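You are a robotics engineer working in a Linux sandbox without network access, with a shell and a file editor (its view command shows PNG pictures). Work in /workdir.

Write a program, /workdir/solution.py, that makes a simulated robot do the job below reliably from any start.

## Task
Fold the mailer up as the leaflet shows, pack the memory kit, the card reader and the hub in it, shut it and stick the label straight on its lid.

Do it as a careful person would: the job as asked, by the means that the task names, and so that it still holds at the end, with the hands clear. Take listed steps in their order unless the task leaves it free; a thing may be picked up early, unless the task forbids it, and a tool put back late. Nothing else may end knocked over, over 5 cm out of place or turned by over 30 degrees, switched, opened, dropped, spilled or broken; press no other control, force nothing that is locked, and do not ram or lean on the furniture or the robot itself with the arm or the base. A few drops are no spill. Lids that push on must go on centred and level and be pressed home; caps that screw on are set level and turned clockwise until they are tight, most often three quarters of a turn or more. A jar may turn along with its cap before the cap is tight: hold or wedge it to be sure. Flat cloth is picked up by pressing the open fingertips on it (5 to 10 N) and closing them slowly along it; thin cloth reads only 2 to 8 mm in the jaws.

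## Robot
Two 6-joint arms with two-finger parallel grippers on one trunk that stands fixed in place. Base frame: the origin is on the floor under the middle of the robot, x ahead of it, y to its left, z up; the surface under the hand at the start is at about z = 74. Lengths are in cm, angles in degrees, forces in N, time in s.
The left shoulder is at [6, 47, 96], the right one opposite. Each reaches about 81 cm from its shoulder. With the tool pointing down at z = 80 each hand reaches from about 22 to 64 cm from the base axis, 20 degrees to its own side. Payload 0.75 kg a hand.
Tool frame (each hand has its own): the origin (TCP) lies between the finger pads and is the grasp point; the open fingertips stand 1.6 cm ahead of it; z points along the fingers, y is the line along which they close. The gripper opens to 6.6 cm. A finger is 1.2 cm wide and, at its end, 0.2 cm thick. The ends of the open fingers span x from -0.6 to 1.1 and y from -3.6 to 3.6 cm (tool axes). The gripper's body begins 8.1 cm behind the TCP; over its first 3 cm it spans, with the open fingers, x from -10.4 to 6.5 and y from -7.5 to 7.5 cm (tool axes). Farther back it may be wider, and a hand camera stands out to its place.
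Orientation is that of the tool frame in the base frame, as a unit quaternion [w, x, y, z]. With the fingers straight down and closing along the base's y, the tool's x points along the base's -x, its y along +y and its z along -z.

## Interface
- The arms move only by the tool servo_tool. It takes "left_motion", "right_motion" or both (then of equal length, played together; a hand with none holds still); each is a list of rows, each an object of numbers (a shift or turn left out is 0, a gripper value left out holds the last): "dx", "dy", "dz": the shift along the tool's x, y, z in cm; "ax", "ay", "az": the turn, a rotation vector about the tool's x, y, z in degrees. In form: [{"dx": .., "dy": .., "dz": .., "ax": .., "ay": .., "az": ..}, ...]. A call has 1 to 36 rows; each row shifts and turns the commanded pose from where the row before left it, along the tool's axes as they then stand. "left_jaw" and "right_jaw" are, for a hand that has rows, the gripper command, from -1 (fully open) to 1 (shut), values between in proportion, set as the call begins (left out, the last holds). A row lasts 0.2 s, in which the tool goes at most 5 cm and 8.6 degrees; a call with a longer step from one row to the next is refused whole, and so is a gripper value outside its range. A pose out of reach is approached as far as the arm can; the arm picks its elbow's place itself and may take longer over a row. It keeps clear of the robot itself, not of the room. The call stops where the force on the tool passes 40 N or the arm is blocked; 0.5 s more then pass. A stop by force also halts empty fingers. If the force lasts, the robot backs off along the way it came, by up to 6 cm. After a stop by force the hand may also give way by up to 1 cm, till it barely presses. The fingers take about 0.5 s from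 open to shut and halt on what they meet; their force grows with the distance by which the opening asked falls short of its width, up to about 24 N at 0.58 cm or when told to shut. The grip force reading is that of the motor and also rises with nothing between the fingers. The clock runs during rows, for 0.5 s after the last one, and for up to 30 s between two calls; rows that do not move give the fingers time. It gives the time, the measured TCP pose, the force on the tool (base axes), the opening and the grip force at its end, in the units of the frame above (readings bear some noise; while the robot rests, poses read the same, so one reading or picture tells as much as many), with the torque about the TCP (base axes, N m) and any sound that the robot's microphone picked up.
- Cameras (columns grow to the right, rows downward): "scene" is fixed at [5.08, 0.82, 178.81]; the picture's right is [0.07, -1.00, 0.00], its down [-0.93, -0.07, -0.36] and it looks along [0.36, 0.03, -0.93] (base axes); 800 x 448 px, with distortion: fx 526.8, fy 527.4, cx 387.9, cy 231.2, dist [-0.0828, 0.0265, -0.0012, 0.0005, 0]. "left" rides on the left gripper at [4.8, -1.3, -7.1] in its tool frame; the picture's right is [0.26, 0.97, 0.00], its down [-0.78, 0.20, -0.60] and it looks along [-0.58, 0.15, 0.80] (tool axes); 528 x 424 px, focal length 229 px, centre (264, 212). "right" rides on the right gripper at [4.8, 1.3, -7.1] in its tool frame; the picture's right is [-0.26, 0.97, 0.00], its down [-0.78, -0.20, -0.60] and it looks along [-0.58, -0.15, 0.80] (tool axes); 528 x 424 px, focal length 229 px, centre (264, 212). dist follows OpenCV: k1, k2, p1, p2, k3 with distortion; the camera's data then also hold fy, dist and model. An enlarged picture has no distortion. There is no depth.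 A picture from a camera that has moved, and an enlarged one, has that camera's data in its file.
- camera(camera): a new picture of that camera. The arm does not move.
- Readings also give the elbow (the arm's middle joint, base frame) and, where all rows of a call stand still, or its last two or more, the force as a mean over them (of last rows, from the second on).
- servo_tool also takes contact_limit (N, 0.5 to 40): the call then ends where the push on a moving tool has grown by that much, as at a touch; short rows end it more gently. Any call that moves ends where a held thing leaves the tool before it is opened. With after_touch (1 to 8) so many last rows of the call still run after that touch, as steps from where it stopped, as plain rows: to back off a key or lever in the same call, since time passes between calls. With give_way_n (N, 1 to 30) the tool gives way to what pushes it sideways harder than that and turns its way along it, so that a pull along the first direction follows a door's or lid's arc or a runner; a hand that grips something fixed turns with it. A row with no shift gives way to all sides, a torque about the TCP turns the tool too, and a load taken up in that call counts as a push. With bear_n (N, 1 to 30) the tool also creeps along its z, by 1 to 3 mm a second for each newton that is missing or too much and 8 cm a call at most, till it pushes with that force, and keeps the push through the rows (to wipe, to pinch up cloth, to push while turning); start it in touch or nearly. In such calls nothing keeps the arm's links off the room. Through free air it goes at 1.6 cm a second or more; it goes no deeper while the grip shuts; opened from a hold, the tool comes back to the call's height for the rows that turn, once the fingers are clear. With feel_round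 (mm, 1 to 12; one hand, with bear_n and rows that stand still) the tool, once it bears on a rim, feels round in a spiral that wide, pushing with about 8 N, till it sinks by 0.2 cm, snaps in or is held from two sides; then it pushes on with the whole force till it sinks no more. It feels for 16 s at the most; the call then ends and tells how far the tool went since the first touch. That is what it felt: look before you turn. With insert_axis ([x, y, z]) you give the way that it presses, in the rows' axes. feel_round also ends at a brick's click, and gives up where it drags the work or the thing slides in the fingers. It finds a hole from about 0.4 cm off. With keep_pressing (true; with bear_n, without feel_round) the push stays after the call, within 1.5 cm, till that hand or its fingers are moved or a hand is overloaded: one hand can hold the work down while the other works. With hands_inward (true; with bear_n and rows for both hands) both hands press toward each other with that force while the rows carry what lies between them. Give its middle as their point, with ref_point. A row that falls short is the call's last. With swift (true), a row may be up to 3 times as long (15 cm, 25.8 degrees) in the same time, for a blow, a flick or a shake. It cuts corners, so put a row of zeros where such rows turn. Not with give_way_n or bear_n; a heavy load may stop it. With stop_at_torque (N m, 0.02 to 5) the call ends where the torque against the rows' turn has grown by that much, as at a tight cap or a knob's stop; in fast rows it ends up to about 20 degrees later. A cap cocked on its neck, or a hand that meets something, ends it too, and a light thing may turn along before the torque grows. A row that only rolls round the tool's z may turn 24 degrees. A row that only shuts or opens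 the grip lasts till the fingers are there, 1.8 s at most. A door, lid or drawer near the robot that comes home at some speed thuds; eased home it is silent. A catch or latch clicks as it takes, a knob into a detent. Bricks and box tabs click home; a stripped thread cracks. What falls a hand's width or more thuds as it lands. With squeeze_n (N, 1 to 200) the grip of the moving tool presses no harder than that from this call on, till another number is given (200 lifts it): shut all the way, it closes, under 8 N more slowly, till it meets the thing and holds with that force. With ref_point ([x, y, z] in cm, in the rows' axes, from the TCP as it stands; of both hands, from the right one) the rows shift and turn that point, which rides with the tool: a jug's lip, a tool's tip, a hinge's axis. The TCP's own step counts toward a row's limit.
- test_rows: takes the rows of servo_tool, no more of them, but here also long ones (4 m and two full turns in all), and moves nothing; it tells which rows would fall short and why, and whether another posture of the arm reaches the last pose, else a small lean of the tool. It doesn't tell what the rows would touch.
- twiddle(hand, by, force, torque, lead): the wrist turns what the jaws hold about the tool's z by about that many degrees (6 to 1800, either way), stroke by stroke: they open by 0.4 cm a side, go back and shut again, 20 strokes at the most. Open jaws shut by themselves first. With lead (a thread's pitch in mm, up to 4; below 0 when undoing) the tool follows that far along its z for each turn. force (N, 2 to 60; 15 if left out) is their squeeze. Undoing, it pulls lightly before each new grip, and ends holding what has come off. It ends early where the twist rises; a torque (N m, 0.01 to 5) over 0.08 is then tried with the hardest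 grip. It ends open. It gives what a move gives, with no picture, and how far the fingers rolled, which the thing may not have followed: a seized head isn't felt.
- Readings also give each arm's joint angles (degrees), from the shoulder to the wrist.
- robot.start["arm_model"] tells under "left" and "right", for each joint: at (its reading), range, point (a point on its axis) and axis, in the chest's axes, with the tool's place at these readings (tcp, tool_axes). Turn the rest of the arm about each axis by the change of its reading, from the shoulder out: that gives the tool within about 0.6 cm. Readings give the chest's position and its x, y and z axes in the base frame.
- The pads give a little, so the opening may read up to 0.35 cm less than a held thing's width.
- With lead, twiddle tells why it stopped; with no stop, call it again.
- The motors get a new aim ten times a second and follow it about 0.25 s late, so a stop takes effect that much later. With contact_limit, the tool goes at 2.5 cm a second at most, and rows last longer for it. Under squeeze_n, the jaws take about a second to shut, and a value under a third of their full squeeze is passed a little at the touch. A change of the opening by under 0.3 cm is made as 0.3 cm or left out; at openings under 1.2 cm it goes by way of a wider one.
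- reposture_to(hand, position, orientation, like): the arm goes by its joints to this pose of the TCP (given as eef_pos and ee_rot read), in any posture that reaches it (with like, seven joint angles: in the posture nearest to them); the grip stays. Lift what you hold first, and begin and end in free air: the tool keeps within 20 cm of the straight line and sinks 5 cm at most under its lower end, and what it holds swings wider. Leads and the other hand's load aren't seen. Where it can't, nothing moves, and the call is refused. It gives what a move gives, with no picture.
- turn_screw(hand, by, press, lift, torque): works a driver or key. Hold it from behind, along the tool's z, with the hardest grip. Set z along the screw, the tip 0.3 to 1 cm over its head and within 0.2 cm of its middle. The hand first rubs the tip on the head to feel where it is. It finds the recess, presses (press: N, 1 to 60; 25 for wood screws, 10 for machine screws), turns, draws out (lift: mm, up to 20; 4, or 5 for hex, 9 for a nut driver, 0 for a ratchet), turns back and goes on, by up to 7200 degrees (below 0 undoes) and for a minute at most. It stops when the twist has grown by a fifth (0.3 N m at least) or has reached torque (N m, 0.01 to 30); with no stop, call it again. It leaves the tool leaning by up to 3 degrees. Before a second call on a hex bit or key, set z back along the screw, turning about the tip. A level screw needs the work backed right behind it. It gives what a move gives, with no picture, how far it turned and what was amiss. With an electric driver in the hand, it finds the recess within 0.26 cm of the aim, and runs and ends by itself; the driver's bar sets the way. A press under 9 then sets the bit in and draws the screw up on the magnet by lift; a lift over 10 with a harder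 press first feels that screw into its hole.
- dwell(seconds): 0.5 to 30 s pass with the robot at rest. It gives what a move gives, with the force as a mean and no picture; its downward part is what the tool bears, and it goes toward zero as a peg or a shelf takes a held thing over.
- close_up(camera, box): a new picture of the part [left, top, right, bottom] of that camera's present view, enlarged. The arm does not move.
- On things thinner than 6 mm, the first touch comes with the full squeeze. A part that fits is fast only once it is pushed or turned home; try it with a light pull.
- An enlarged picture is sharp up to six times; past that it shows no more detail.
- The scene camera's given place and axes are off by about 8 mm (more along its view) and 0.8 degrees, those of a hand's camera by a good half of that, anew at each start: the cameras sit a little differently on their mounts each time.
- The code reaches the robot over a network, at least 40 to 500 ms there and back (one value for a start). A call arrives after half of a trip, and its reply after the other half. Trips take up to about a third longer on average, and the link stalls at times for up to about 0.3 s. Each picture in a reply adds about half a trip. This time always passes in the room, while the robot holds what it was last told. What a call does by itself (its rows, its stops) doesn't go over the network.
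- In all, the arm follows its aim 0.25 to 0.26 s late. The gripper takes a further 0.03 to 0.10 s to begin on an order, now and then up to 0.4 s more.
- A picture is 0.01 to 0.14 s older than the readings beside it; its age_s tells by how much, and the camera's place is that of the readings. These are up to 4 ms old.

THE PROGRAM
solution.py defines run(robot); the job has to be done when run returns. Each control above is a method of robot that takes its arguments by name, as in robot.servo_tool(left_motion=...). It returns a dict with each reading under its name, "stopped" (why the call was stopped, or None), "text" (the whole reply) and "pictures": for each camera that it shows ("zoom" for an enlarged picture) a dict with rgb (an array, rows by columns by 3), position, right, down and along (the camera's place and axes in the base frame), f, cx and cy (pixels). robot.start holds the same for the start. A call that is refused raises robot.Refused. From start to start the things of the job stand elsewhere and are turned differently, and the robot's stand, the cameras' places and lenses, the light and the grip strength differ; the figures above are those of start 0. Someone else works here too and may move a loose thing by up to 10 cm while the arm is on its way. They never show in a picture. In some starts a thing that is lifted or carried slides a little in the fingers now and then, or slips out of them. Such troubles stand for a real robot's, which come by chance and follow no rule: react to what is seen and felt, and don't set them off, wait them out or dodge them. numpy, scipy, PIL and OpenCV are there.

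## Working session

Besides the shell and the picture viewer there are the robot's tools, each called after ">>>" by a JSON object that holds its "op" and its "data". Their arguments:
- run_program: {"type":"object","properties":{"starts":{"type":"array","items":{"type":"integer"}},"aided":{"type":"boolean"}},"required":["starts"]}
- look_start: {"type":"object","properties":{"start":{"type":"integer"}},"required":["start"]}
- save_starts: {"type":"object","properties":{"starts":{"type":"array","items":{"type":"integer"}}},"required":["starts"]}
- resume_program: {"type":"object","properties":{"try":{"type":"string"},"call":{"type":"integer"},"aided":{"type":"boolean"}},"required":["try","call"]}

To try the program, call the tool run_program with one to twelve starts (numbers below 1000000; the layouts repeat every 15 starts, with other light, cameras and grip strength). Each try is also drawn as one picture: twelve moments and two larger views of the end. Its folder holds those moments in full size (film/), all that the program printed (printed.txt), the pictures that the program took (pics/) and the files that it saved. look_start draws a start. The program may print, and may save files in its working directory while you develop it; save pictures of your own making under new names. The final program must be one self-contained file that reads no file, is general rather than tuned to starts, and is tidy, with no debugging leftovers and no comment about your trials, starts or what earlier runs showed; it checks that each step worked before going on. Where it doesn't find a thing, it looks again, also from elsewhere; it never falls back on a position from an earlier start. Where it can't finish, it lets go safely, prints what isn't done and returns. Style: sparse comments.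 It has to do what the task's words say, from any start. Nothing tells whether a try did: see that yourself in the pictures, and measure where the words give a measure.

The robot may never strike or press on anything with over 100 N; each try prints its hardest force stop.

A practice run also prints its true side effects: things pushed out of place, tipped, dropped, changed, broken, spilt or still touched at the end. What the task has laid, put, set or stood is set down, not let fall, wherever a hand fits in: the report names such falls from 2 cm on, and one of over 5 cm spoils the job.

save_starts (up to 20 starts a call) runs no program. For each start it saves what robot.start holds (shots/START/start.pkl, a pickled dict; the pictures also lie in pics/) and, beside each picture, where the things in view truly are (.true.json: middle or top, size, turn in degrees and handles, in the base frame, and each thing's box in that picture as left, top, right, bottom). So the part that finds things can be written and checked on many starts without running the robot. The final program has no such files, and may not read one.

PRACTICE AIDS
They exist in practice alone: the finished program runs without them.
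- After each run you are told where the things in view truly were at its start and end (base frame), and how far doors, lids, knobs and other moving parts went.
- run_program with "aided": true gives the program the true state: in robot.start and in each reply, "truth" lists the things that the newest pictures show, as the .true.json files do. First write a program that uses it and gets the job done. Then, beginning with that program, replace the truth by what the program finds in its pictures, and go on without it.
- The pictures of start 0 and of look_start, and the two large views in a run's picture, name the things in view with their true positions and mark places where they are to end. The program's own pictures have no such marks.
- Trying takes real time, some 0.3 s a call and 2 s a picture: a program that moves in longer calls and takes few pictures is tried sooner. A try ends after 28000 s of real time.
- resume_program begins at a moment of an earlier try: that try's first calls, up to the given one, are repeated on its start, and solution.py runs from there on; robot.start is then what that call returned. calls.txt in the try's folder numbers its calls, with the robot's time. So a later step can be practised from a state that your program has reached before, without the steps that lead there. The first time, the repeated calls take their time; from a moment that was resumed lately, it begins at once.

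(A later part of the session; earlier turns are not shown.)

```bash
cd /workdir/dev; cat base.py kin.py model.py mot.py match.py
```

```text
import numpy as np, cv2, pickle, copy, re
from functools import lru_cache, partial
from types import SimpleNamespace
from scipy.spatial.transform import Rotation as Rot
from scipy.optimize import least_squares
np.set_printoptions(precision=2, suppress=True, linewidth=160)
def qR(q): return Rot.from_quat([q[1],q[2],q[3],q[0]]).as_matrix()
def rv(R): return np.degrees(Rot.from_matrix(R).as_rotvec())
def Rv(v): return Rot.from_rotvec(np.radians(np.asarray(v,float))).as_matrix()
def Rz(a): return Rv([0,0,a])
DOWN=np.diag([-1.,1,-1])
class Chain:
    """Forward and inverse kinematics of one arm, joint angles in degrees."""
    def __init__(s, model, chest):
        keep=[0,1,3,4,5,6]
        s.at=np.array(model['at'])[keep]; s.range=np.array(model['range'])[keep]
        s.point=np.array(model['point'])[keep]+chest
        s.axis=np.array(model['axis'])[keep]; s.axis/=np.linalg.norm(s.axis,axis=1)[:,None]
        s.tcp=np.array(model['tcp'])+chest
        u,_,vt=np.linalg.svd(np.array(model['tool_axes']).T); s.R=u@vt
    def frames(s,q):
        R=np.eye(3); t=np.zeros(3); pts=[]; axs=[]
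        for a,p,d in zip(s.axis,s.point,np.radians(q-s.at)):
            pts.append(R@p+t); axs.append(R@a)
            S=cv2.Rodrigues(a*d)[0]; t=t+R@(p-S@p); R=R@S
        return R@s.tcp+t,R@s.R,np.array(pts),np.array(axs)
    def fk(s,q): return s.frames(q)[:2]
    def spare(s,tcp,along):
        """How far, in cm, tool points with the directions of their fingers are from full reach and from a straight wrist."""
        _,_,P,_=s.frames(np.array([0,s.range[1,1]-2,90,0,0,0])); shoulder,elbow,wrist=P[[1,2,4]]
        upper,fore=np.linalg.norm(elbow-shoulder),np.linalg.norm(wrist-elbow)
        W=tcp-along*np.linalg.norm(s.tcp-s.point[4])-shoulder; rise=W[...,2]-(elbow-shoulder)[2]
        bent=np.hypot(*(elbow-shoulder)[:2])+np.sqrt(np.maximum(fore**2-rise**2,0))
        far=np.where(rise<fore*(elbow-shoulder)[2]/upper,bent,99)
        out,d=np.hypot(W[...,0],W[...,1]),np.linalg.norm(W,axis=-1)
        slope=np.arctan2(W[...,2],out)-np.arccos(np.clip((fore**2+d**2-upper**2)/(2*fore*d),-1,1))
        bend=np.degrees(np.arccos(np.cos(slope)*(W*along)[...,:2].sum(-1)/out+np.sin(slope)*along[...,2]))
        return np.minimum(np.minimum(far,np.sqrt(np.maximum((upper+fore-1.5)**2-W[...,2]**2,0)))-out,(bend-6)/4)
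    def ik(s,pose,q):
        q=np.array(q,float)
        for _ in range(30):
            p,R,pts,axs=s.frames(q)
            e=np.r_[pose[0]-p,rv(pose[1]@R.T)]
            if np.abs(e).max()<1e-3: break
            J=np.vstack([np.cross(axs,p-pts).T*np.pi/180,axs.T])
            d=np.linalg.solve(J.T@J+1e-5*np.eye(6),J.T@e)
            q=np.clip(q+d*min(1,20/np.abs(d).max()),s.range[:,0]+2,s.range[:,1]-2)
        return q
def _half(side):
    m=lambda P:[(side*u,v) for u,v in P]; n='R' if side>0 else 'L'; ax=(0,-side,0)
    ear=[(8.99,5.75),(13.4,5.75),(13.87,6.2),(13.87,10.15),(11.3,11.55),(8.99,11.55)]
    return {'outer'+n:('floor',(side*9.33,0),ax,m([(9.33,-5.52),(15.84,-5.52),(15.84,5.52),(9.33,5.52)])),
            'top'+n:('outer'+n,(side*15.84,0),ax,m([(15.84,-5.2),(16.5,-5.1),(16.5,5.1),(15.84,5.2)])),
            'inner'+n:('top'+n,(side*16.5,0),ax,m([(16.5,-5.1),(22.7,-4.82),(22.7,4.82),(16.5,5.1)])),
            'earF'+n:('front',(side*8.99,0),ax,m([(u,-v) for u,v in ear])),
            'earB'+n:('back',(side*8.99,0),ax,m(ear)),
            'wing'+n:('lid',(side*8.14,0),ax,m([(8.14,12.1),(9.3,12.4),(10.4,12.9),(11.4,13.65),(12.3,14.6),(13.72,16.7),(13.72,19.75),(8.14,21.7)]))}
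def _rect(u,v0,v1): return [(-u,v0),(u,v0),(u,v1),(-u,v1)]
PANELS={'floor':(None,(0,0),(1,0,0),_rect(9.33,-5.41,5.41)),
        'front':('floor',(0,-5.41),(-1,0,0),_rect(8.99,-11.8,-5.41)),
        'back':('floor',(0,5.41),(1,0,0),_rect(8.99,5.41,11.87)),
        'lid':('back',(0,11.87),(1,0,0),_rect(8.17,11.87,22.25)),
        'flap':('lid',(0,22.25),(1,0,0),[(-7.68,22.25),(7.68,22.25),(7.68,26.2),(7.1,27.6),(5.7,28.2),(-5.7,28.2),(-7.1,27.6),(-7.68,26.2)]),
        **_half(1),**_half(-1)}
HINGES=list(PANELS)[1:]
def panel_frames(ang):
    T={None:(np.eye(3),np.zeros(3))}
    for n,(par,h,ax,_) in PANELS.items():
        R,t=T[par]; S=cv2.Rodrigues(np.array(ax,float)*np.radians(ang.get(n,0)))[0]; h=np.array([*h,.15])
        T[n]=R@S,t+R@(h-S@h)
    return T
def on_panel(ang,n,u,v,w=.15):
    R,t=panel_frames(ang)[n]; return R@[u,v,w]+t
def _hull(a,b,step=2.):
    n=lambda d:np.linspace(0,1,int(d/step)+2)
    out=[]
    for t in n(abs(a[4]-b[4])):
        x0,x1,y0,y1,z=np.array(a)*(1-t)+np.array(b)*t
        out+=[(x0+(x1-x0)*i,y0+(y1-y0)*j,z) for i in n(x1-x0) for j in n(y1-y0) if t in(0,1) or i in(0,1) or j in (0,1)]
    return np.array(out)
@lru_cache(None)
def _hand(h,width):
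    o=width/2; cy=-1.4 if h=='left' else 1.4
    finger=_hull((-.6,.6,o,o+.2,1.6),(-2.5,2.5,o+.3,o+2.7,-4.7))
    return np.vstack([finger,finger*[1,-1,1],_hull((-2.2,2.2,-7.5,7.5,-8.1),(-3,3,-7.5,7.5,-11)),
                      _hull((4.2,6.5,cy-1.2,cy+1.2,-6.6),(3,6.5,cy-1.2,cy+1.2,-9.2)),_hull((-9,-6,-2.2,2.2,-9.5),(-10.5,-2,-2.2,2.2,-14))])
def hand_parts(h,width): return _hand(h,round(width))
def ori(az,tu=0,tv=0):
    # fingers down, hand camera toward azimuth az, top leaning to +u by tu and to +v by tv
    return Rv([-tv,0,0])@Rv([0,tu,0])@Rz(az+180)@DOWN
def cs(a): return np.cos(np.radians(a)),np.sin(np.radians(a))
FRICTION=np.array([.3,.58,.53,.28,.18,.36])
STIFF=np.radians([71,250,240,60,75,16])
HANDS=('left','right')
SIDE={'left':-1,'right':1}
class Stuck(Exception): pass
class Arm:
    def __init__(s,name,start):
        s.name=name; s.model=Chain(start['arm_model'][name],np.array(start['chest position'])); s.chain=s.model
        s.read(start); s.aim=s.q.copy(); s.slip=np.array([0,-1.,0,0,0,0]); s.force=np.zeros(3); s.tip=np.array([.32,0,1.6])
        s.cmd=s.model.fk(s.command(s.aim))
        v=View(start['pictures'][name]); p,R=s.model.fk(s.q); s.eye=R.T@(v.pos0-p),R.T@v.R0; s.fix=np.zeros(15)
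    def corrected(s,fix):
        c=copy.copy(s.model); c.at=c.at-fix[:6]; c.point=c.point+fix[12:]; c.tcp=c.tcp+fix[12:]; return c
    def camera(s,q,fix=None):
        fix=s.fix if fix is None else fix; p,R=s.corrected(fix).fk(q)
        return p+R@(s.eye[0]+fix[9:12]),R@Rv(fix[6:9])@s.eye[1],p
    def read(s,r):
        q=np.array(r[s.name+'_joint angles'])[[0,1,3,4,5,6]]
        s.raw=np.array(r[s.name+'_eef_pos']),qR(r[s.name+'_ee_rot'])
        s.q=.5*(q+s.model.ik(s.raw,q)); s.width=r[s.name+'_grip_width']
    def command(s,q):
        p,R,pts,axs=s.model.frames(q)
        def torque(x,f,n=6): return np.einsum('ij,ij->i',np.cross(x-pts,f),axs)/100*(np.arange(6)<n)
        sag=torque(pts[2],[0,0,-4.],2)+torque(pts[4],[0,0,-5.],4)+torque(p-12*R[:,2],[0,0,-1.])
        return q+FRICTION*s.slip+(torque(p+R@s.tip,s.force)-sag)/STIFF
    def step(s,pose,force):
        q=s.chain.ik(pose,s.aim); s.slip=np.clip(s.slip+(q-s.aim)/.12,-1,1); s.aim=q; s.force=force
        return s.model.fk(s.command(q))
    def row(s,to):
        p,R=s.cmd; s.cmd=to
        return dict(zip(('dx','dy','dz','ax','ay','az'),map(float,(*(R.T@(to[0]-p)),*rv(R.T@to[1])))))
    def pose(s): return s.chain.fk(s.aim)
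    def now(s): return s.chain.fk(s.q)
def line(a,b,n):
    d=rv(a[1].T@b[1]); return [(a[0]+(b[0]-a[0])*t,a[1]@Rv(d*t)) for t in np.arange(1,n+1)/n]
def steps(a,b,step): return np.linspace(a,b,int(np.ceil(abs(b-a)/step))+1)[1:]
class Bot:
    """Moves the fingertips through points given in the mailer's frame."""
    clicks=0; carrying=False; scene_sd=.8,.8
    def __init__(s,robot):
        s.robot=robot; s.r=robot.start; s.arm={h:Arm(h,s.r) for h in HANDS}; s.st=dict(x=36.,y=4.,yaw=-90.,**dict.fromkeys(HINGES,0.)); s.scene_fix=np.zeros(6)
        s.scene=s.r['pictures']['scene']; s.gain={k:white_balance(pic) for k,pic in s.r['pictures'].items()}; s.held={}; s.tabs=dict(left=0,right=0); s.frame()
    def frame(s,st=None):
        st=st or s.st; s.c=np.array([st['x'],st['y'],TABLE]); s.G=Rz(st['yaw'])
    def play(s,paths,forces,jaw=None,free=False,**kw):
        todo={h:[s.arm[h].step((s.c+s.G@(p-R@s.arm[h].tip),s.G@R),f) for (p,R),f in zip(v,forces[h])] for h,v in paths.items()}; tries=0
        while any(todo.values()):
            last={h:s.arm[h].cmd for h in todo}; cmds={h:[] for h in todo}
            for to in zip(*todo.values()):
                n=max(max(np.linalg.norm(b[0]-a[0])/4.8,np.linalg.norm(rv(a[1].T@b[1]))/8.4,1) for a,b in zip(last.values(),to))
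                for h,b in zip(todo,to): cmds[h]+=line(last[h],b,int(np.ceil(n))); last[h]=b
            before={h:a.cmd for h,a in s.arm.items()}
            s.r=s.robot.servo_tool(**{h+'_motion':[s.arm[h].row(c) for c in v[:36]] for h,v in cmds.items()},**{h+'_jaw':float(np.clip(1-w/3.3,-1,1)) for h,w in(jaw or {}).items()},**kw)
            stop=s.r['stopped']; s.clicks+=s.r['text'].count('click'); todo={h:v[36:] for h,v in cmds.items()}
            for a in s.arm.values(): a.read(s.r)
            if not stop: continue
            for a in s.arm.values(): a.cmd=a.raw
            tries+=1
            if s.carrying or 'left the tool' not in s.r['text'] or tries>3:
                for a in s.arm.values(): a.aim=a.q.copy(); a.force=np.zeros(3)
                return stop
            k=int(re.search(r'stopped in row (\d+)',s.r['text'] +'stopped in row 1').group(1))-1; n=len(next(iter(cmds.values())))
            todo={h:[cmds[h][i] if h in cmds else before[h] for i in[k,*range(k,n)]] for h in HANDS}
        if free:
            for h in paths:
                a=s.arm[h]; a.cmd=a.model.fk(a.command(a.aim)+.6*(a.q-a.aim)*(np.abs(a.slip)>.99))
    def at(s,h,real=False):
        a=s.arm[h]; p,R=a.now() if real else a.pose(); return s.G.T@(p+R@a.tip-s.c),s.G.T@R
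    def lag(s,h): return s.at(h,True)[0]-s.at(h)[0]
    def tip(s,**t):
        for h,y in t.items(): s.arm[h].tip=np.array([.32,y,1.6])
    def mv(s,step=3.,jaw=None,force={},free=False,turn=6.,kw={},rows=2,**to):
        to={h:v if isinstance(v,list) else [v] for h,v in to.items()}
        segs=max(map(len,to.values())); cur={h:s.at(h) for h in to}; paths={h:[] for h in to}
        for i in range(segs):
            nxt={h:v[min(i,len(v)-1)] for h,v in to.items()}
            nxt={h:(cur[h][0] if p is None else np.array(p,float),cur[h][1] if R is None else R) for h,(p,R) in nxt.items()}
            n=max(max(np.linalg.norm(nxt[h][0]-cur[h][0])/step,np.linalg.norm(rv(cur[h][1].T@nxt[h][1]))/turn,1 if segs>1 else rows) for h in to)
            for h in to: paths[h]+=line(cur[h],nxt[h],int(np.ceil(n)))
            cur=nxt
        forces={}
        for h,v in paths.items():
            f0=s.arm[h].force; f1=s.G@np.array(force[h],float) if h in force else f0
            forces[h]=[f0+(f1-f0)*min(1,(k+1)/min(len(v),4)) for k in range(len(v))]
        return s.play(paths,forces,jaw,free,**kw)
    def path(s,A,jaw=None,**fn):
        P={h:[f(a) for a in A] for h,f in fn.items()}
        return s.play({h:[(np.array(p[0],float),p[1]) for p in v] for h,v in P.items()},{h:[s.G@np.array(p[2],float) for p in v] for h,v in P.items()},jaw)
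    def press(s,**f): return s.mv(rows=4,force=f,**{h:(None,None) for h in f})
    def grip(s,**j): return s.mv(rows=3,jaw=j,**{h:(None,None) for h in j})
    def land(s,**to):
        for z in (4,1.2): s.mv(free=True,step=2 if z==4 else 1,**{h:(np.add(p,[0,0,z]),R) for h,(p,R) in to.items()})
        return s.mv(step=.4,**to)
    def feel(s,h,p,R):
        p=np.array([p[0],p[1],0.]); a=s.arm[h]; s.land(**{h:(p+[0,0,.3],R)})
        for z in(-.2,-.5,-.8):
            s.mv(step=.15,force={h:(0,0,-4)},**{h:(p+[0,0,z],R)})
            if s.lag(h)[2]>.15: break
        dz=s.at(h,True)[0][2]; a.fix[14]-=dz; a.chain=a.corrected(a.fix)
        s.mv(force={h:(0,0,-1)},**{h:(p,R)})
    def hand_view(s,h,sd=(.3,.15)):
        a=s.arm[h]; r=s.robot.camera(camera=h); v=View(r['pictures'][h],s.gain[h],sd); v.q=a.q.copy()
        v.pos0,v.R0,v.pivot=a.camera(v.q); return v
    def scene_view(s,P=None,size=None):
        if P is None: pic=s.robot.camera(camera='scene')['pictures']['scene']
        else:
            v=View(s.scene); v.fix=s.scene_fix; x,y=v.project(np.array(P,float)); H,W=v.shape
            h=min(v.pic['f']*size/v.local(P)[2]/2,H/2); w=h*W/H; x=np.clip(x,w,W-w); y=np.clip(y,h,H-h)
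            pic=s.robot.close_up(camera='scene',box=[int(x-w),int(y-h),int(x+w),int(y+h)])['pictures']['zoom']
        v=View(pic,s.gain['scene'],s.scene_sd); v.fix=s.scene_fix.copy(); return v
RANGES=dict(front=(0,96),back=(0,96),lid=(-60,96),flap=(0,104),outer=(0,92),top=(-10,96),inner=(0,110),ear=(-72,112),wing=(0,120))
def usual_folds():
    """Groups of hinges and the angles at which they are apt to rest together."""
    out=[dict(back=b,lid=l) for b,l in((0,0),(0,20),(4,45),(30,45),(60,0),(70,-36),(86,-38),(90,50),(90,90))]
    out+=[dict(front=f,earFL=e,earFR=e) for f,e in((0,0),(45,0),(70,0),(86,-8),(92,-35))]
    return out+[{'outer'+n:a,'top'+n:b,'inner'+n:c} for n in'LR' for a,b,c in((0,0,0),(0,0,14),(0,0,35),(33,0,18),(50,5,30),(52,30,45),(52,55,60),(70,70,80),(90,85,95))]
def match_folds(views,before,expected):
    """The mailer's place and the angles of its hinges; those that the pictures leave open stay as expected."""
    hoped={**before,**expected}; start=[v.fix.copy() for v in views]
    loose={k:(1 if k in expected else .5 if before[k] else .05)/(4 if k[:3]=='top' else 1) for k in HINGES}
    def refine(st,slack,reaches):
        for v,fix in zip(views,start): v.fix=fix.copy()
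        st=MAILER.fit(views,st,dict(x=1,y=1,yaw=3,**{k:slack*loose[k] for k in HINGES}),reaches)[0]
        return {k:0. if k in HINGES and abs(a)<1 else a for k,a in st.items()}
    def surprise(k,a):
        if k in expected: return min(abs(a-hoped[k])*1.5,abs(a-before[k])*1.5+10,40)
        return min(abs(a-before[k])*(2 if before[k] else 10),150)
    def cost(st):
        frames=MAILER.frames(st); return sum(k.misfit(frames) for k in sketches)+sum(surprise(k,st[k]) for k in HINGES)
    sketches=[Sketch(v) for v in views]
    st=min([hoped]+[refine(MAILER.search(views,g,span,turn),2,(16,10,6,4)) for g,span,turn in((hoped,2,12),(hoped,12,39))],key=cost)
    for _ in range(2):
        st=refine(st,3,(10,6,4)); sketches=[Sketch(v) for v in views]
        for change in usual_folds(): st=min(st,{**st,**change},key=cost)
        for k in HINGES:
            low,high=RANGES[k.rstrip('FBLR')]; children=[n for n in HINGES if PANELS[n][0]==k and n[:3] in('lid','top','inn','fla')]
            st=min([st]+[{**st,k:a} for a in(before[k],hoped[k],*np.linspace(low,high,17))],key=cost)
            st=min([{**st,k:st[k]+d,**{n:st[n]-d*follow for n in children}} for d in(0,-6,-3,3,6) for follow in(0,1) if low-1<st[k]+d<high+1 or not d],key=cost)
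    return refine(st,4,(6,4,3))
```

```bash
cd /workdir/dev; cat s.sh q.sh w.sh; for d in ../runs/093_*; do echo "## $d"; awk '/\[15\]/{p=1} /\[16\]/{p=0} p' $d/log.txt | cut -c1-200; done 2>/dev/null | head -150
```

```text
# s.sh run: step sequences and endings
for d in $(ls -d /workdir/runs/$1*); do echo "$(basename $d | cut -c10-): $(grep -E '^==' $d/log.txt | sed -E 's/== [0-9]+ \[([0-9]+)\].*/\1/' | tr '\n' ' ') $(grep -E 'DONE|STUCK|ERROR' $d/log.txt | cut -c1-80)"; done
# q.sh run regex [width]: compact log
for d in $(ls -d /workdir/runs/$1*); do echo "## $(basename $d)"; grep -E "${2:-.}" $d/log.txt | sed -E 's/, 74\.[12]//; s/, 0\) /) /; s/; the commanded pose.*//; s/ stopped in row [0-9]+//; s/\.0\)/)/' | cut -c1-${3:-170}; done
sh /workdir/dev/q.sh $1 '.' 220 | sed -E 's/ r\[.*//; s/\| l/| /; s/  +/ /g; s/\([0-9.]+, [-0-9.]+, (-[0-9]+)\)/(\1)/'
## ../runs/093_start120
== 22 [15] shutting the lid call 636 t1262
   seat right other width 6.60 lag [0.05 0.17 0.06]
  bring_lid t1309 (36.1, 11.7, 74.1, -86.0, 0) d(0.5 -0.5 -0.7) lid=(33) innerR=98(82) wingR=91(117) innerL=86(96) earFL=90(78)
== 23 [15] shutting the lid call 659 t1309
   seat right other width 6.58 lag [-0.15 -0.12 -0.16]
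  tuck_lid t1372 (35.6, 11.9, 74.1, -86.0, 0) d(0.5 -0.5 -0.2) lid=(83) flap=(90) topR=93(88) innerR=86(82) wingR=90(117) innerL=86(97) earFL=90(77)
## ../runs/093_start121
== 23 [15] shutting the lid call 653 t1048
   seat right other width 6.59 lag [-0.04 -0.   -0.09]
  bring_lid t1087 (36.6, 10.8, 74.1, -89.0, 0) d(-0.1 0.1 0.5) lid=(33) topR=94(86) innerR=86(103) wingR=89(75)
== 24 [15] shutting the lid call 676 t1087
   seat right other width 6.59 lag [ 0.01 -0.13 -0.13]
  tuck_lid t1138 (34.8, 10.8, 74.1, -88.0, 0) d(-0.0 0.0 0.2) lid=(74) flap=(100) topR=94(86) innerR=85(101) wingR=89(75) wingL=90(105)
== 25 [15] shutting the lid call 709 t1138
   seat right other width 6.59 lag [ 0.09 -0.1  -0.04]
  tuck_lid t1186 (34.9, 10.9, 74.1, -88.0, 0) d(-0.1 0.1 0.2) lid=(83) flap=(88) topR=95(86) innerR=85(101) wingR=89(76) wingL=90(104)
## ../runs/093_start122
## ../runs/093_start123
== 22 [15] shutting the lid call 681 t1132
   seat right other width 6.59 lag [ 0.02  0.07 -0.01]
  bring_lid t1172 (36.6, 9.8, 74.1, -88.0, 0) d(0.2 0.1 0.1) lid=(34) topR=94(86) innerR=86(102) innerL=86(95)
== 23 [15] shutting the lid call 704 t1172
   seat right other width 6.59 lag [-0.09 -0.13 -0.18]
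  tuck_lid t1226 (34.9, 10.2, 74.1, -86.0, 0) d(0.4 0.1 0.1) lid=(86) flap=(88) innerR=86(100)
## ../runs/093_start124
== 22 [15] shutting the lid call 661 t1103
   seat right other width 6.59 lag [-0.16  0.1  -0.06]
  bring_lid t1142 (31.4, 5.5, 74.1, -79.0, 0) d(-0.1 0.2 0.5) lid=(30) topR=94(73) innerR=85(94)
== 23 [15] shutting the lid call 684 t1142
   seat right other width 6.59 lag [-0.07 -0.16 -0.08]
  tuck_lid t1195 (29.5, 5.3, 74.1, -79.0, 0) d(-0.0 0.2 0.3) lid=(71) flap=(96) topR=94(73) innerR=85(94)
== 24 [15] shutting the lid call 717 t1195
   seat right other width 6.59 lag [0.13 0.01 0.08]
  tuck_lid t1244 (30.1, 5.5, 74.1, -81.0, 0) d(0.1 0.2 0.5) lid=(89) flap=(88) topR=94(73) innerR=85(94)
## ../runs/093_start125
== 24 [15] shutting the lid call 742 t1155
   move x=35.5 y=10.1 yaw=-90.8 > x=37.0 y=11.0 yaw=-90.0
   grip carry 0.25 [ 0.   0.1 -0.1]
  position t1173 (37.0, 11.1, 74.1, -90.0, 0) d(-0.5 -0.3 -0.4) topR=81(89) innerL=85(96)
   seat right other width 6.61 lag [ 0.11 -0.02  0.01]
  bring_lid t1210 (36.7, 11.0, 74.1, -90.0, 0) d(-0.4 -0.1 -0.2) lid=(31) topR=94(89) innerR=86(98) innerL=85(96)
== 25 [15] shutting the lid call 779 t1210
   seat right other width 6.58 lag [-0.06 -0.02 -0.07]
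  tuck_lid t1261 (34.7, 11.3, 74.1, -88.0, 0) d(-0.4 -0.2 -0.2) lid=(69) flap=(103) innerR=86(97) innerL=85(95)
== 26 [15] shutting the lid call 812 t1261
   seat right other width 6.58 lag [ 0.08 -0.03 -0.06]
  tuck_lid t1307 (35.0, 11.6, 74.1, -90.0, 0) d(-0.4 -0.3 -0.1) lid=(87) flap=(88) innerR=86(98)
## ../runs/093_start126
== 23 [15] shutting the lid call 715 t1121
   seat right other width 6.60 lag [-0.13  0.15  0.16]
  bring_lid t1159 (35.2, 9.9, 74.1, -85.0, 0) d(-0.0 0.6 1.2) lid=(29) wingR=89(72) innerL=86(100)
== 24 [15] shutting the lid call 738 t1159
   seat right other width 6.60 lag [-0.06 -0.13 -0.21]
  tuck_lid t1210 (33.3, 9.9, 74.1, -83.0, 0) d(-0.0 0.5 0.5) lid=(71) flap=(102) wingR=89(74) innerL=86(99)
== 25 [15] shutting the lid call 771 t1210
   seat right other width 6.60 lag [-0.07 -0.34  0.07]
  tuck_lid t1256 (32.7, 9.7, 74.1, -83.0, 0) d(-0.0 0.5 1.0) lid=(82) flap=(85) wingR=89(76) innerL=86(99)
## ../runs/093_start127
== 22 [15] shutting the lid call 668 t1119
   move x=36.1 y=8.4 yaw=-90.2 > x=37.0 y=11.0 yaw=-90.0
   grip carry 0.23 [ 0.1  0.  -0.1]
  position t1138 (36.9, 10.1, 74.1, -91.0, 0) d(-0.3 0.6 0.5)
   seat right other width 6.61 lag [ 0.15 -0.24  0.01]
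  bring_lid t1178 (35.5, 9.5, 74.1, -84.0, 0) d(-0.3 0.6 -0.1) lid=(21) wingR=89(68) innerL=86(100)
== 23 [15] shutting the lid call 705 t1178
   seat right other width 6.61 lag [-0.03  0.06 -0.17]
  tuck_lid t1234 (33.1, 9.8, 74.1, -83.0, 0) d(-0.4 0.5 0.1) lid=(62) flap=(105) wingR=88(74) innerL=87(99)
== 24 [15] shutting the lid call 738 t1234
   seat right other width 6.61 lag [ 0.01 -0.2  -0.02]
  tuck_lid t1284 (31.8, 10.0, 74.1, -83.0, 0) d(-0.3 0.5 0.5) lid=(63) flap=106(100) wingR=89(73) innerL=88(98)
== 25 [15] shutting the lid call 768 t1284
   seat right other width 6.61 lag [ 0.06 -0.27  0.  ]
  tuck_lid t1332 (31.0, 10.1, 74.1, -82.0, 0) d(-0.3 0.5 0.2) lid=(86) flap=(88) wingR=89(76) innerL=88(97)
## ../runs/093_start128
== 22 [15] shutting the lid call 623 t968
   seat right other width 6.59 lag [ 0.1  -0.24  0.03]
  bring_lid t1004 (28.4, 5.5, 74.1, -80.0, 0) d(-0.1 -0.1 -0.3) lid=(7) topR=94(72) innerR=86
== 23 [15] shutting the lid call 646 t1004
   seat right other width 6.59 lag [-0.14  0.02 -0.33]
  bring_lid t1043 (24.2, 3.1, 74.1, -82.0, 0) d(-0.0 -0.0 0.0) front=(77) lid=7 topR=94(72) earFR=90(78)
== 24 [15] shutting the lid call 668 t1043
   seat right other width 6.59 lag [-0.03 -0.05 -0.32]
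  bring_lid t1083 (22.9, 2.3, 74.1, -90.0, 0) d(0.0 -0.0 -0.2) lid=(26) flap=(42) topR=94(72) earFR=90(75)
== 25 [15] shutting the lid call 691 t1083
   seat right other width 6.58 lag [ 0.03 -0.06 -0.09]
  !! 692 seat right hand out of reach, approached as far as the arm can: row 10 (row 10: the arm can't take that pose from this posture; short by 0.4 cm and 4.0 degrees)
  !! 693 seat right hand out of reach, approached as far as the arm can: row 1 (row 1: the arm can't take that pose from this posture; short by 1.2 cm and 6.0 degrees)
  !! 694 seat right hand out of reach, approached as far as the arm can: row 1 (row 1: the arm can't take that pose from this posture; short by 1.1 cm and 6.0 degrees)
  !! 695 seat right hand out of reach, approached as far as the arm can: row 1 (row 1: the arm can't take that pose from this posture; short by 1.3 cm and 6.0 degrees)
  tuck_lid t1123 (25.4, 1.9, 74.1, -93.0, 0) d(0.0 -0.2 0.1) front=(90) lid=26 flap=61 topR=94(72) earFR=90(85) innerL=86(94)
== 26 [15] shutting the lid call 713 t1123
   seat right other width 6.58 lag [ 0.1  -0.04  0.02]
  !! 717 seat right hand out of reach, approached as far as the arm can: row 3 (row 3: the arm would meet the robot's body; short by 0.3 cm and 0.0 degrees)
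  !! 718 seat right hand out of reach, approached as far as the arm can: row 1 (row 1: the arm would meet the robot's body; short by 0.8 cm and 1.0 degrees)
  !! 730 tuck_lid left hand out of reach, approached as far as the arm can: row 17 (row 17: the arm would meet the robot's body; short by 0.6 cm and 0.0 degrees)
  tuck_lid t1169 (26.6, 2.0, 74.1, -92.0, 0) d(-0.0 -0.1 -0.6) lid=(46) flap=60 topR=94(72) innerL=86(94)
== 27 [15] shutting the lid call 743 t1169
   seat right other width 6.58 lag [ 0.09  0.02 -0.06]
  !! 748 seat right hand out of reach, approached as far as the arm can: row 3 (row 3: the arm would meet the robot's body; short by 0.8 cm and 1.0 degrees)
  !! 760 tuck_lid left hand out of reach, approached as far as the arm can: row 17 (row 17: the arm would meet the robot's body; short by 0.5 cm and 0.0 degrees)
  tuck_lid t1212 (25.4, 2.2, 74.1, -90.0, 0) d(-0.0 -0.0 -0.2) lid=(71) flap=(99) topR=94(72) innerL=86(94)
== 28 [15] shutting the lid call 776 t1212
   move x=28.2 y=2.1 yaw=-88.1 > x=31.0 y=2.0 yaw=-86.0
  position t1230 (31.7, 2.1, 74.1, -85.0, 0) d(-0.1 0.0 -0.7) lid=(86) topR=94(72) innerL=86(96)
   seat right other width 6.58 lag [ 0.   -0.08 -0.03]
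  tuck_lid t1272 (31.7, 2.1, 74.1, -85.0, 0) d(-0.0 -0.0 -0.0) lid=(86) flap=(88) topR=94(72)
## ../runs/093_start129
== 22 [15] shutting the lid call 666 t1062
   seat right other width 6.59 lag [0.05 0.   0.01]
  bring_lid t1100 (35.3, 9.4, 74.1, -83.0, 0) d(-0.4 0.5 0.0) lid=(30) innerR=85(96) innerL=86(100) wingL=90(42)
== 23 [10] folding the left wing call 689 t1100
  !! 693 hold stopped in row 2 (right hand): the force on the tool passed its limit at 46 N 
  !! 694 hold stopped in row 22 (right hand): the force on the tool passed its limit at 40 N 
  fold_wing t1152 (41.5, 21.2, 74.1, -62.0, 0) d(-0.4 0.5 -0.4) lid=18 flap=57 innerL=86(100) wingL=90
== 24 [15] shutting the lid call 711 t1152
   seat right other width 6.59 lag [ 0.05 -0.22  0.08]
  !! 729 tuck_lid stopped in row 18 (left hand): the force on the tool passed its limit at 46 N 
  tuck_lid t1215 (42.4, 21.6, 74.1, -63.0, 0) d(-0.3 0.3 -0.4) lid=30 flap=63 innerL=86(99)
== 25 [15] shutting the lid call 739 t1215
   seat right other width 6.59 lag [ 0.06 -0.08  0.14]
  !! 757 tuck_lid stopped in row 19 (left hand): the force on the tool passed its limit at 43 N 
  tuck_lid t1276 (43.5, 22.0, 74.1, -64.0, 0) d(-0.3 0.4 0.3) lid=30 flap=63 innerL=86(99)
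== 26 [15] shutting the lid call 767 t1276
   seat right other width 6.59 lag [ 0.12 -0.14  0.08]
  !! 785 tuck_lid stopped in row 19 (left hand): the force on the tool passed its limit at 44 N 
  tuck_lid t1337 (44.4, 22.3, 74.1, -65.0, 0) d(-0.3 0.3 0.0) lid=30 flap=63 innerL=86(99)
== 27 [15] shutting the lid call 795 t1337
   seat right other width 6.59 lag [-0.02 -0.24  0.07]
  !! 812 tuck_lid stopped in row 19 (left hand): the force on the tool passed its limit at 42 N 
  tuck_lid t1393 (45.3, 22.7, 74.1, -66.0, 0) d(-0.3 0.3 -0.4) lid=30 flap=63 innerL=86(98)
== 28 [15] shutting the lid call 822 t1393
   seat right other width 6.59 lag [ 0.   -0.26  0.07]
  !! 839 tuck_lid stopped in row 19 (left hand): the force on the tool passed its limit at 43 N 
  tuck_lid t1452 (45.8, 22.9, 74.1, -66.0, 0) d(-0.4 0.4 0.3) lid=30 flap=63 innerL=86(99)
== 29 [15] shutting the lid call 849 t1452
   seat right other width 6.59 lag [ 0.04 -0.24  0.1 ]
  !! 866 tuck_lid stopped in row 19 (left hand): the force on the tool passed its limit at 44 N 
  tuck_lid t1507 (46.3, 23.2, 74.1, -62.0, 0) d(-0.4 0.4 -0.4) lid=30 flap=63 innerL=86(99)
== 30 [15] shutting the lid call 876 t1507
   seat right other width 6.59 lag [-0.03 -0.24  0.05]
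  tuck_lid t1570 (44.6, 22.1, 74.1, -62.0, 0) d(-0.4 0.4 0.0) lid=30 flap=64 innerL=86(99)
STUCK shutting the lid did not work
## ../runs/093_start132
== 22 [15] shutting the lid call 645 t1238
   move x=36.6 y=8.3 yaw=-88.4 > x=37.0 y=11.0 yaw=-90.0
   grip carry 0.23 [-0.1  0.1 -0.1]
  position t1260 (36.4, 10.4, 74.1, -91.0, 0) d(0.1 0.4 0.7) topR=94(79) innerR=85(109) topL=94(85)
   seat right other width 6.61 lag [ 0.09 -0.15  0.06]
  bring_lid t1305 (36.2, 10.4, 74.1, -90.0, 0) d(-0.0 0.5 0.2) lid=(31) topR=94(79) innerR=85(109) innerL=86(101)
```

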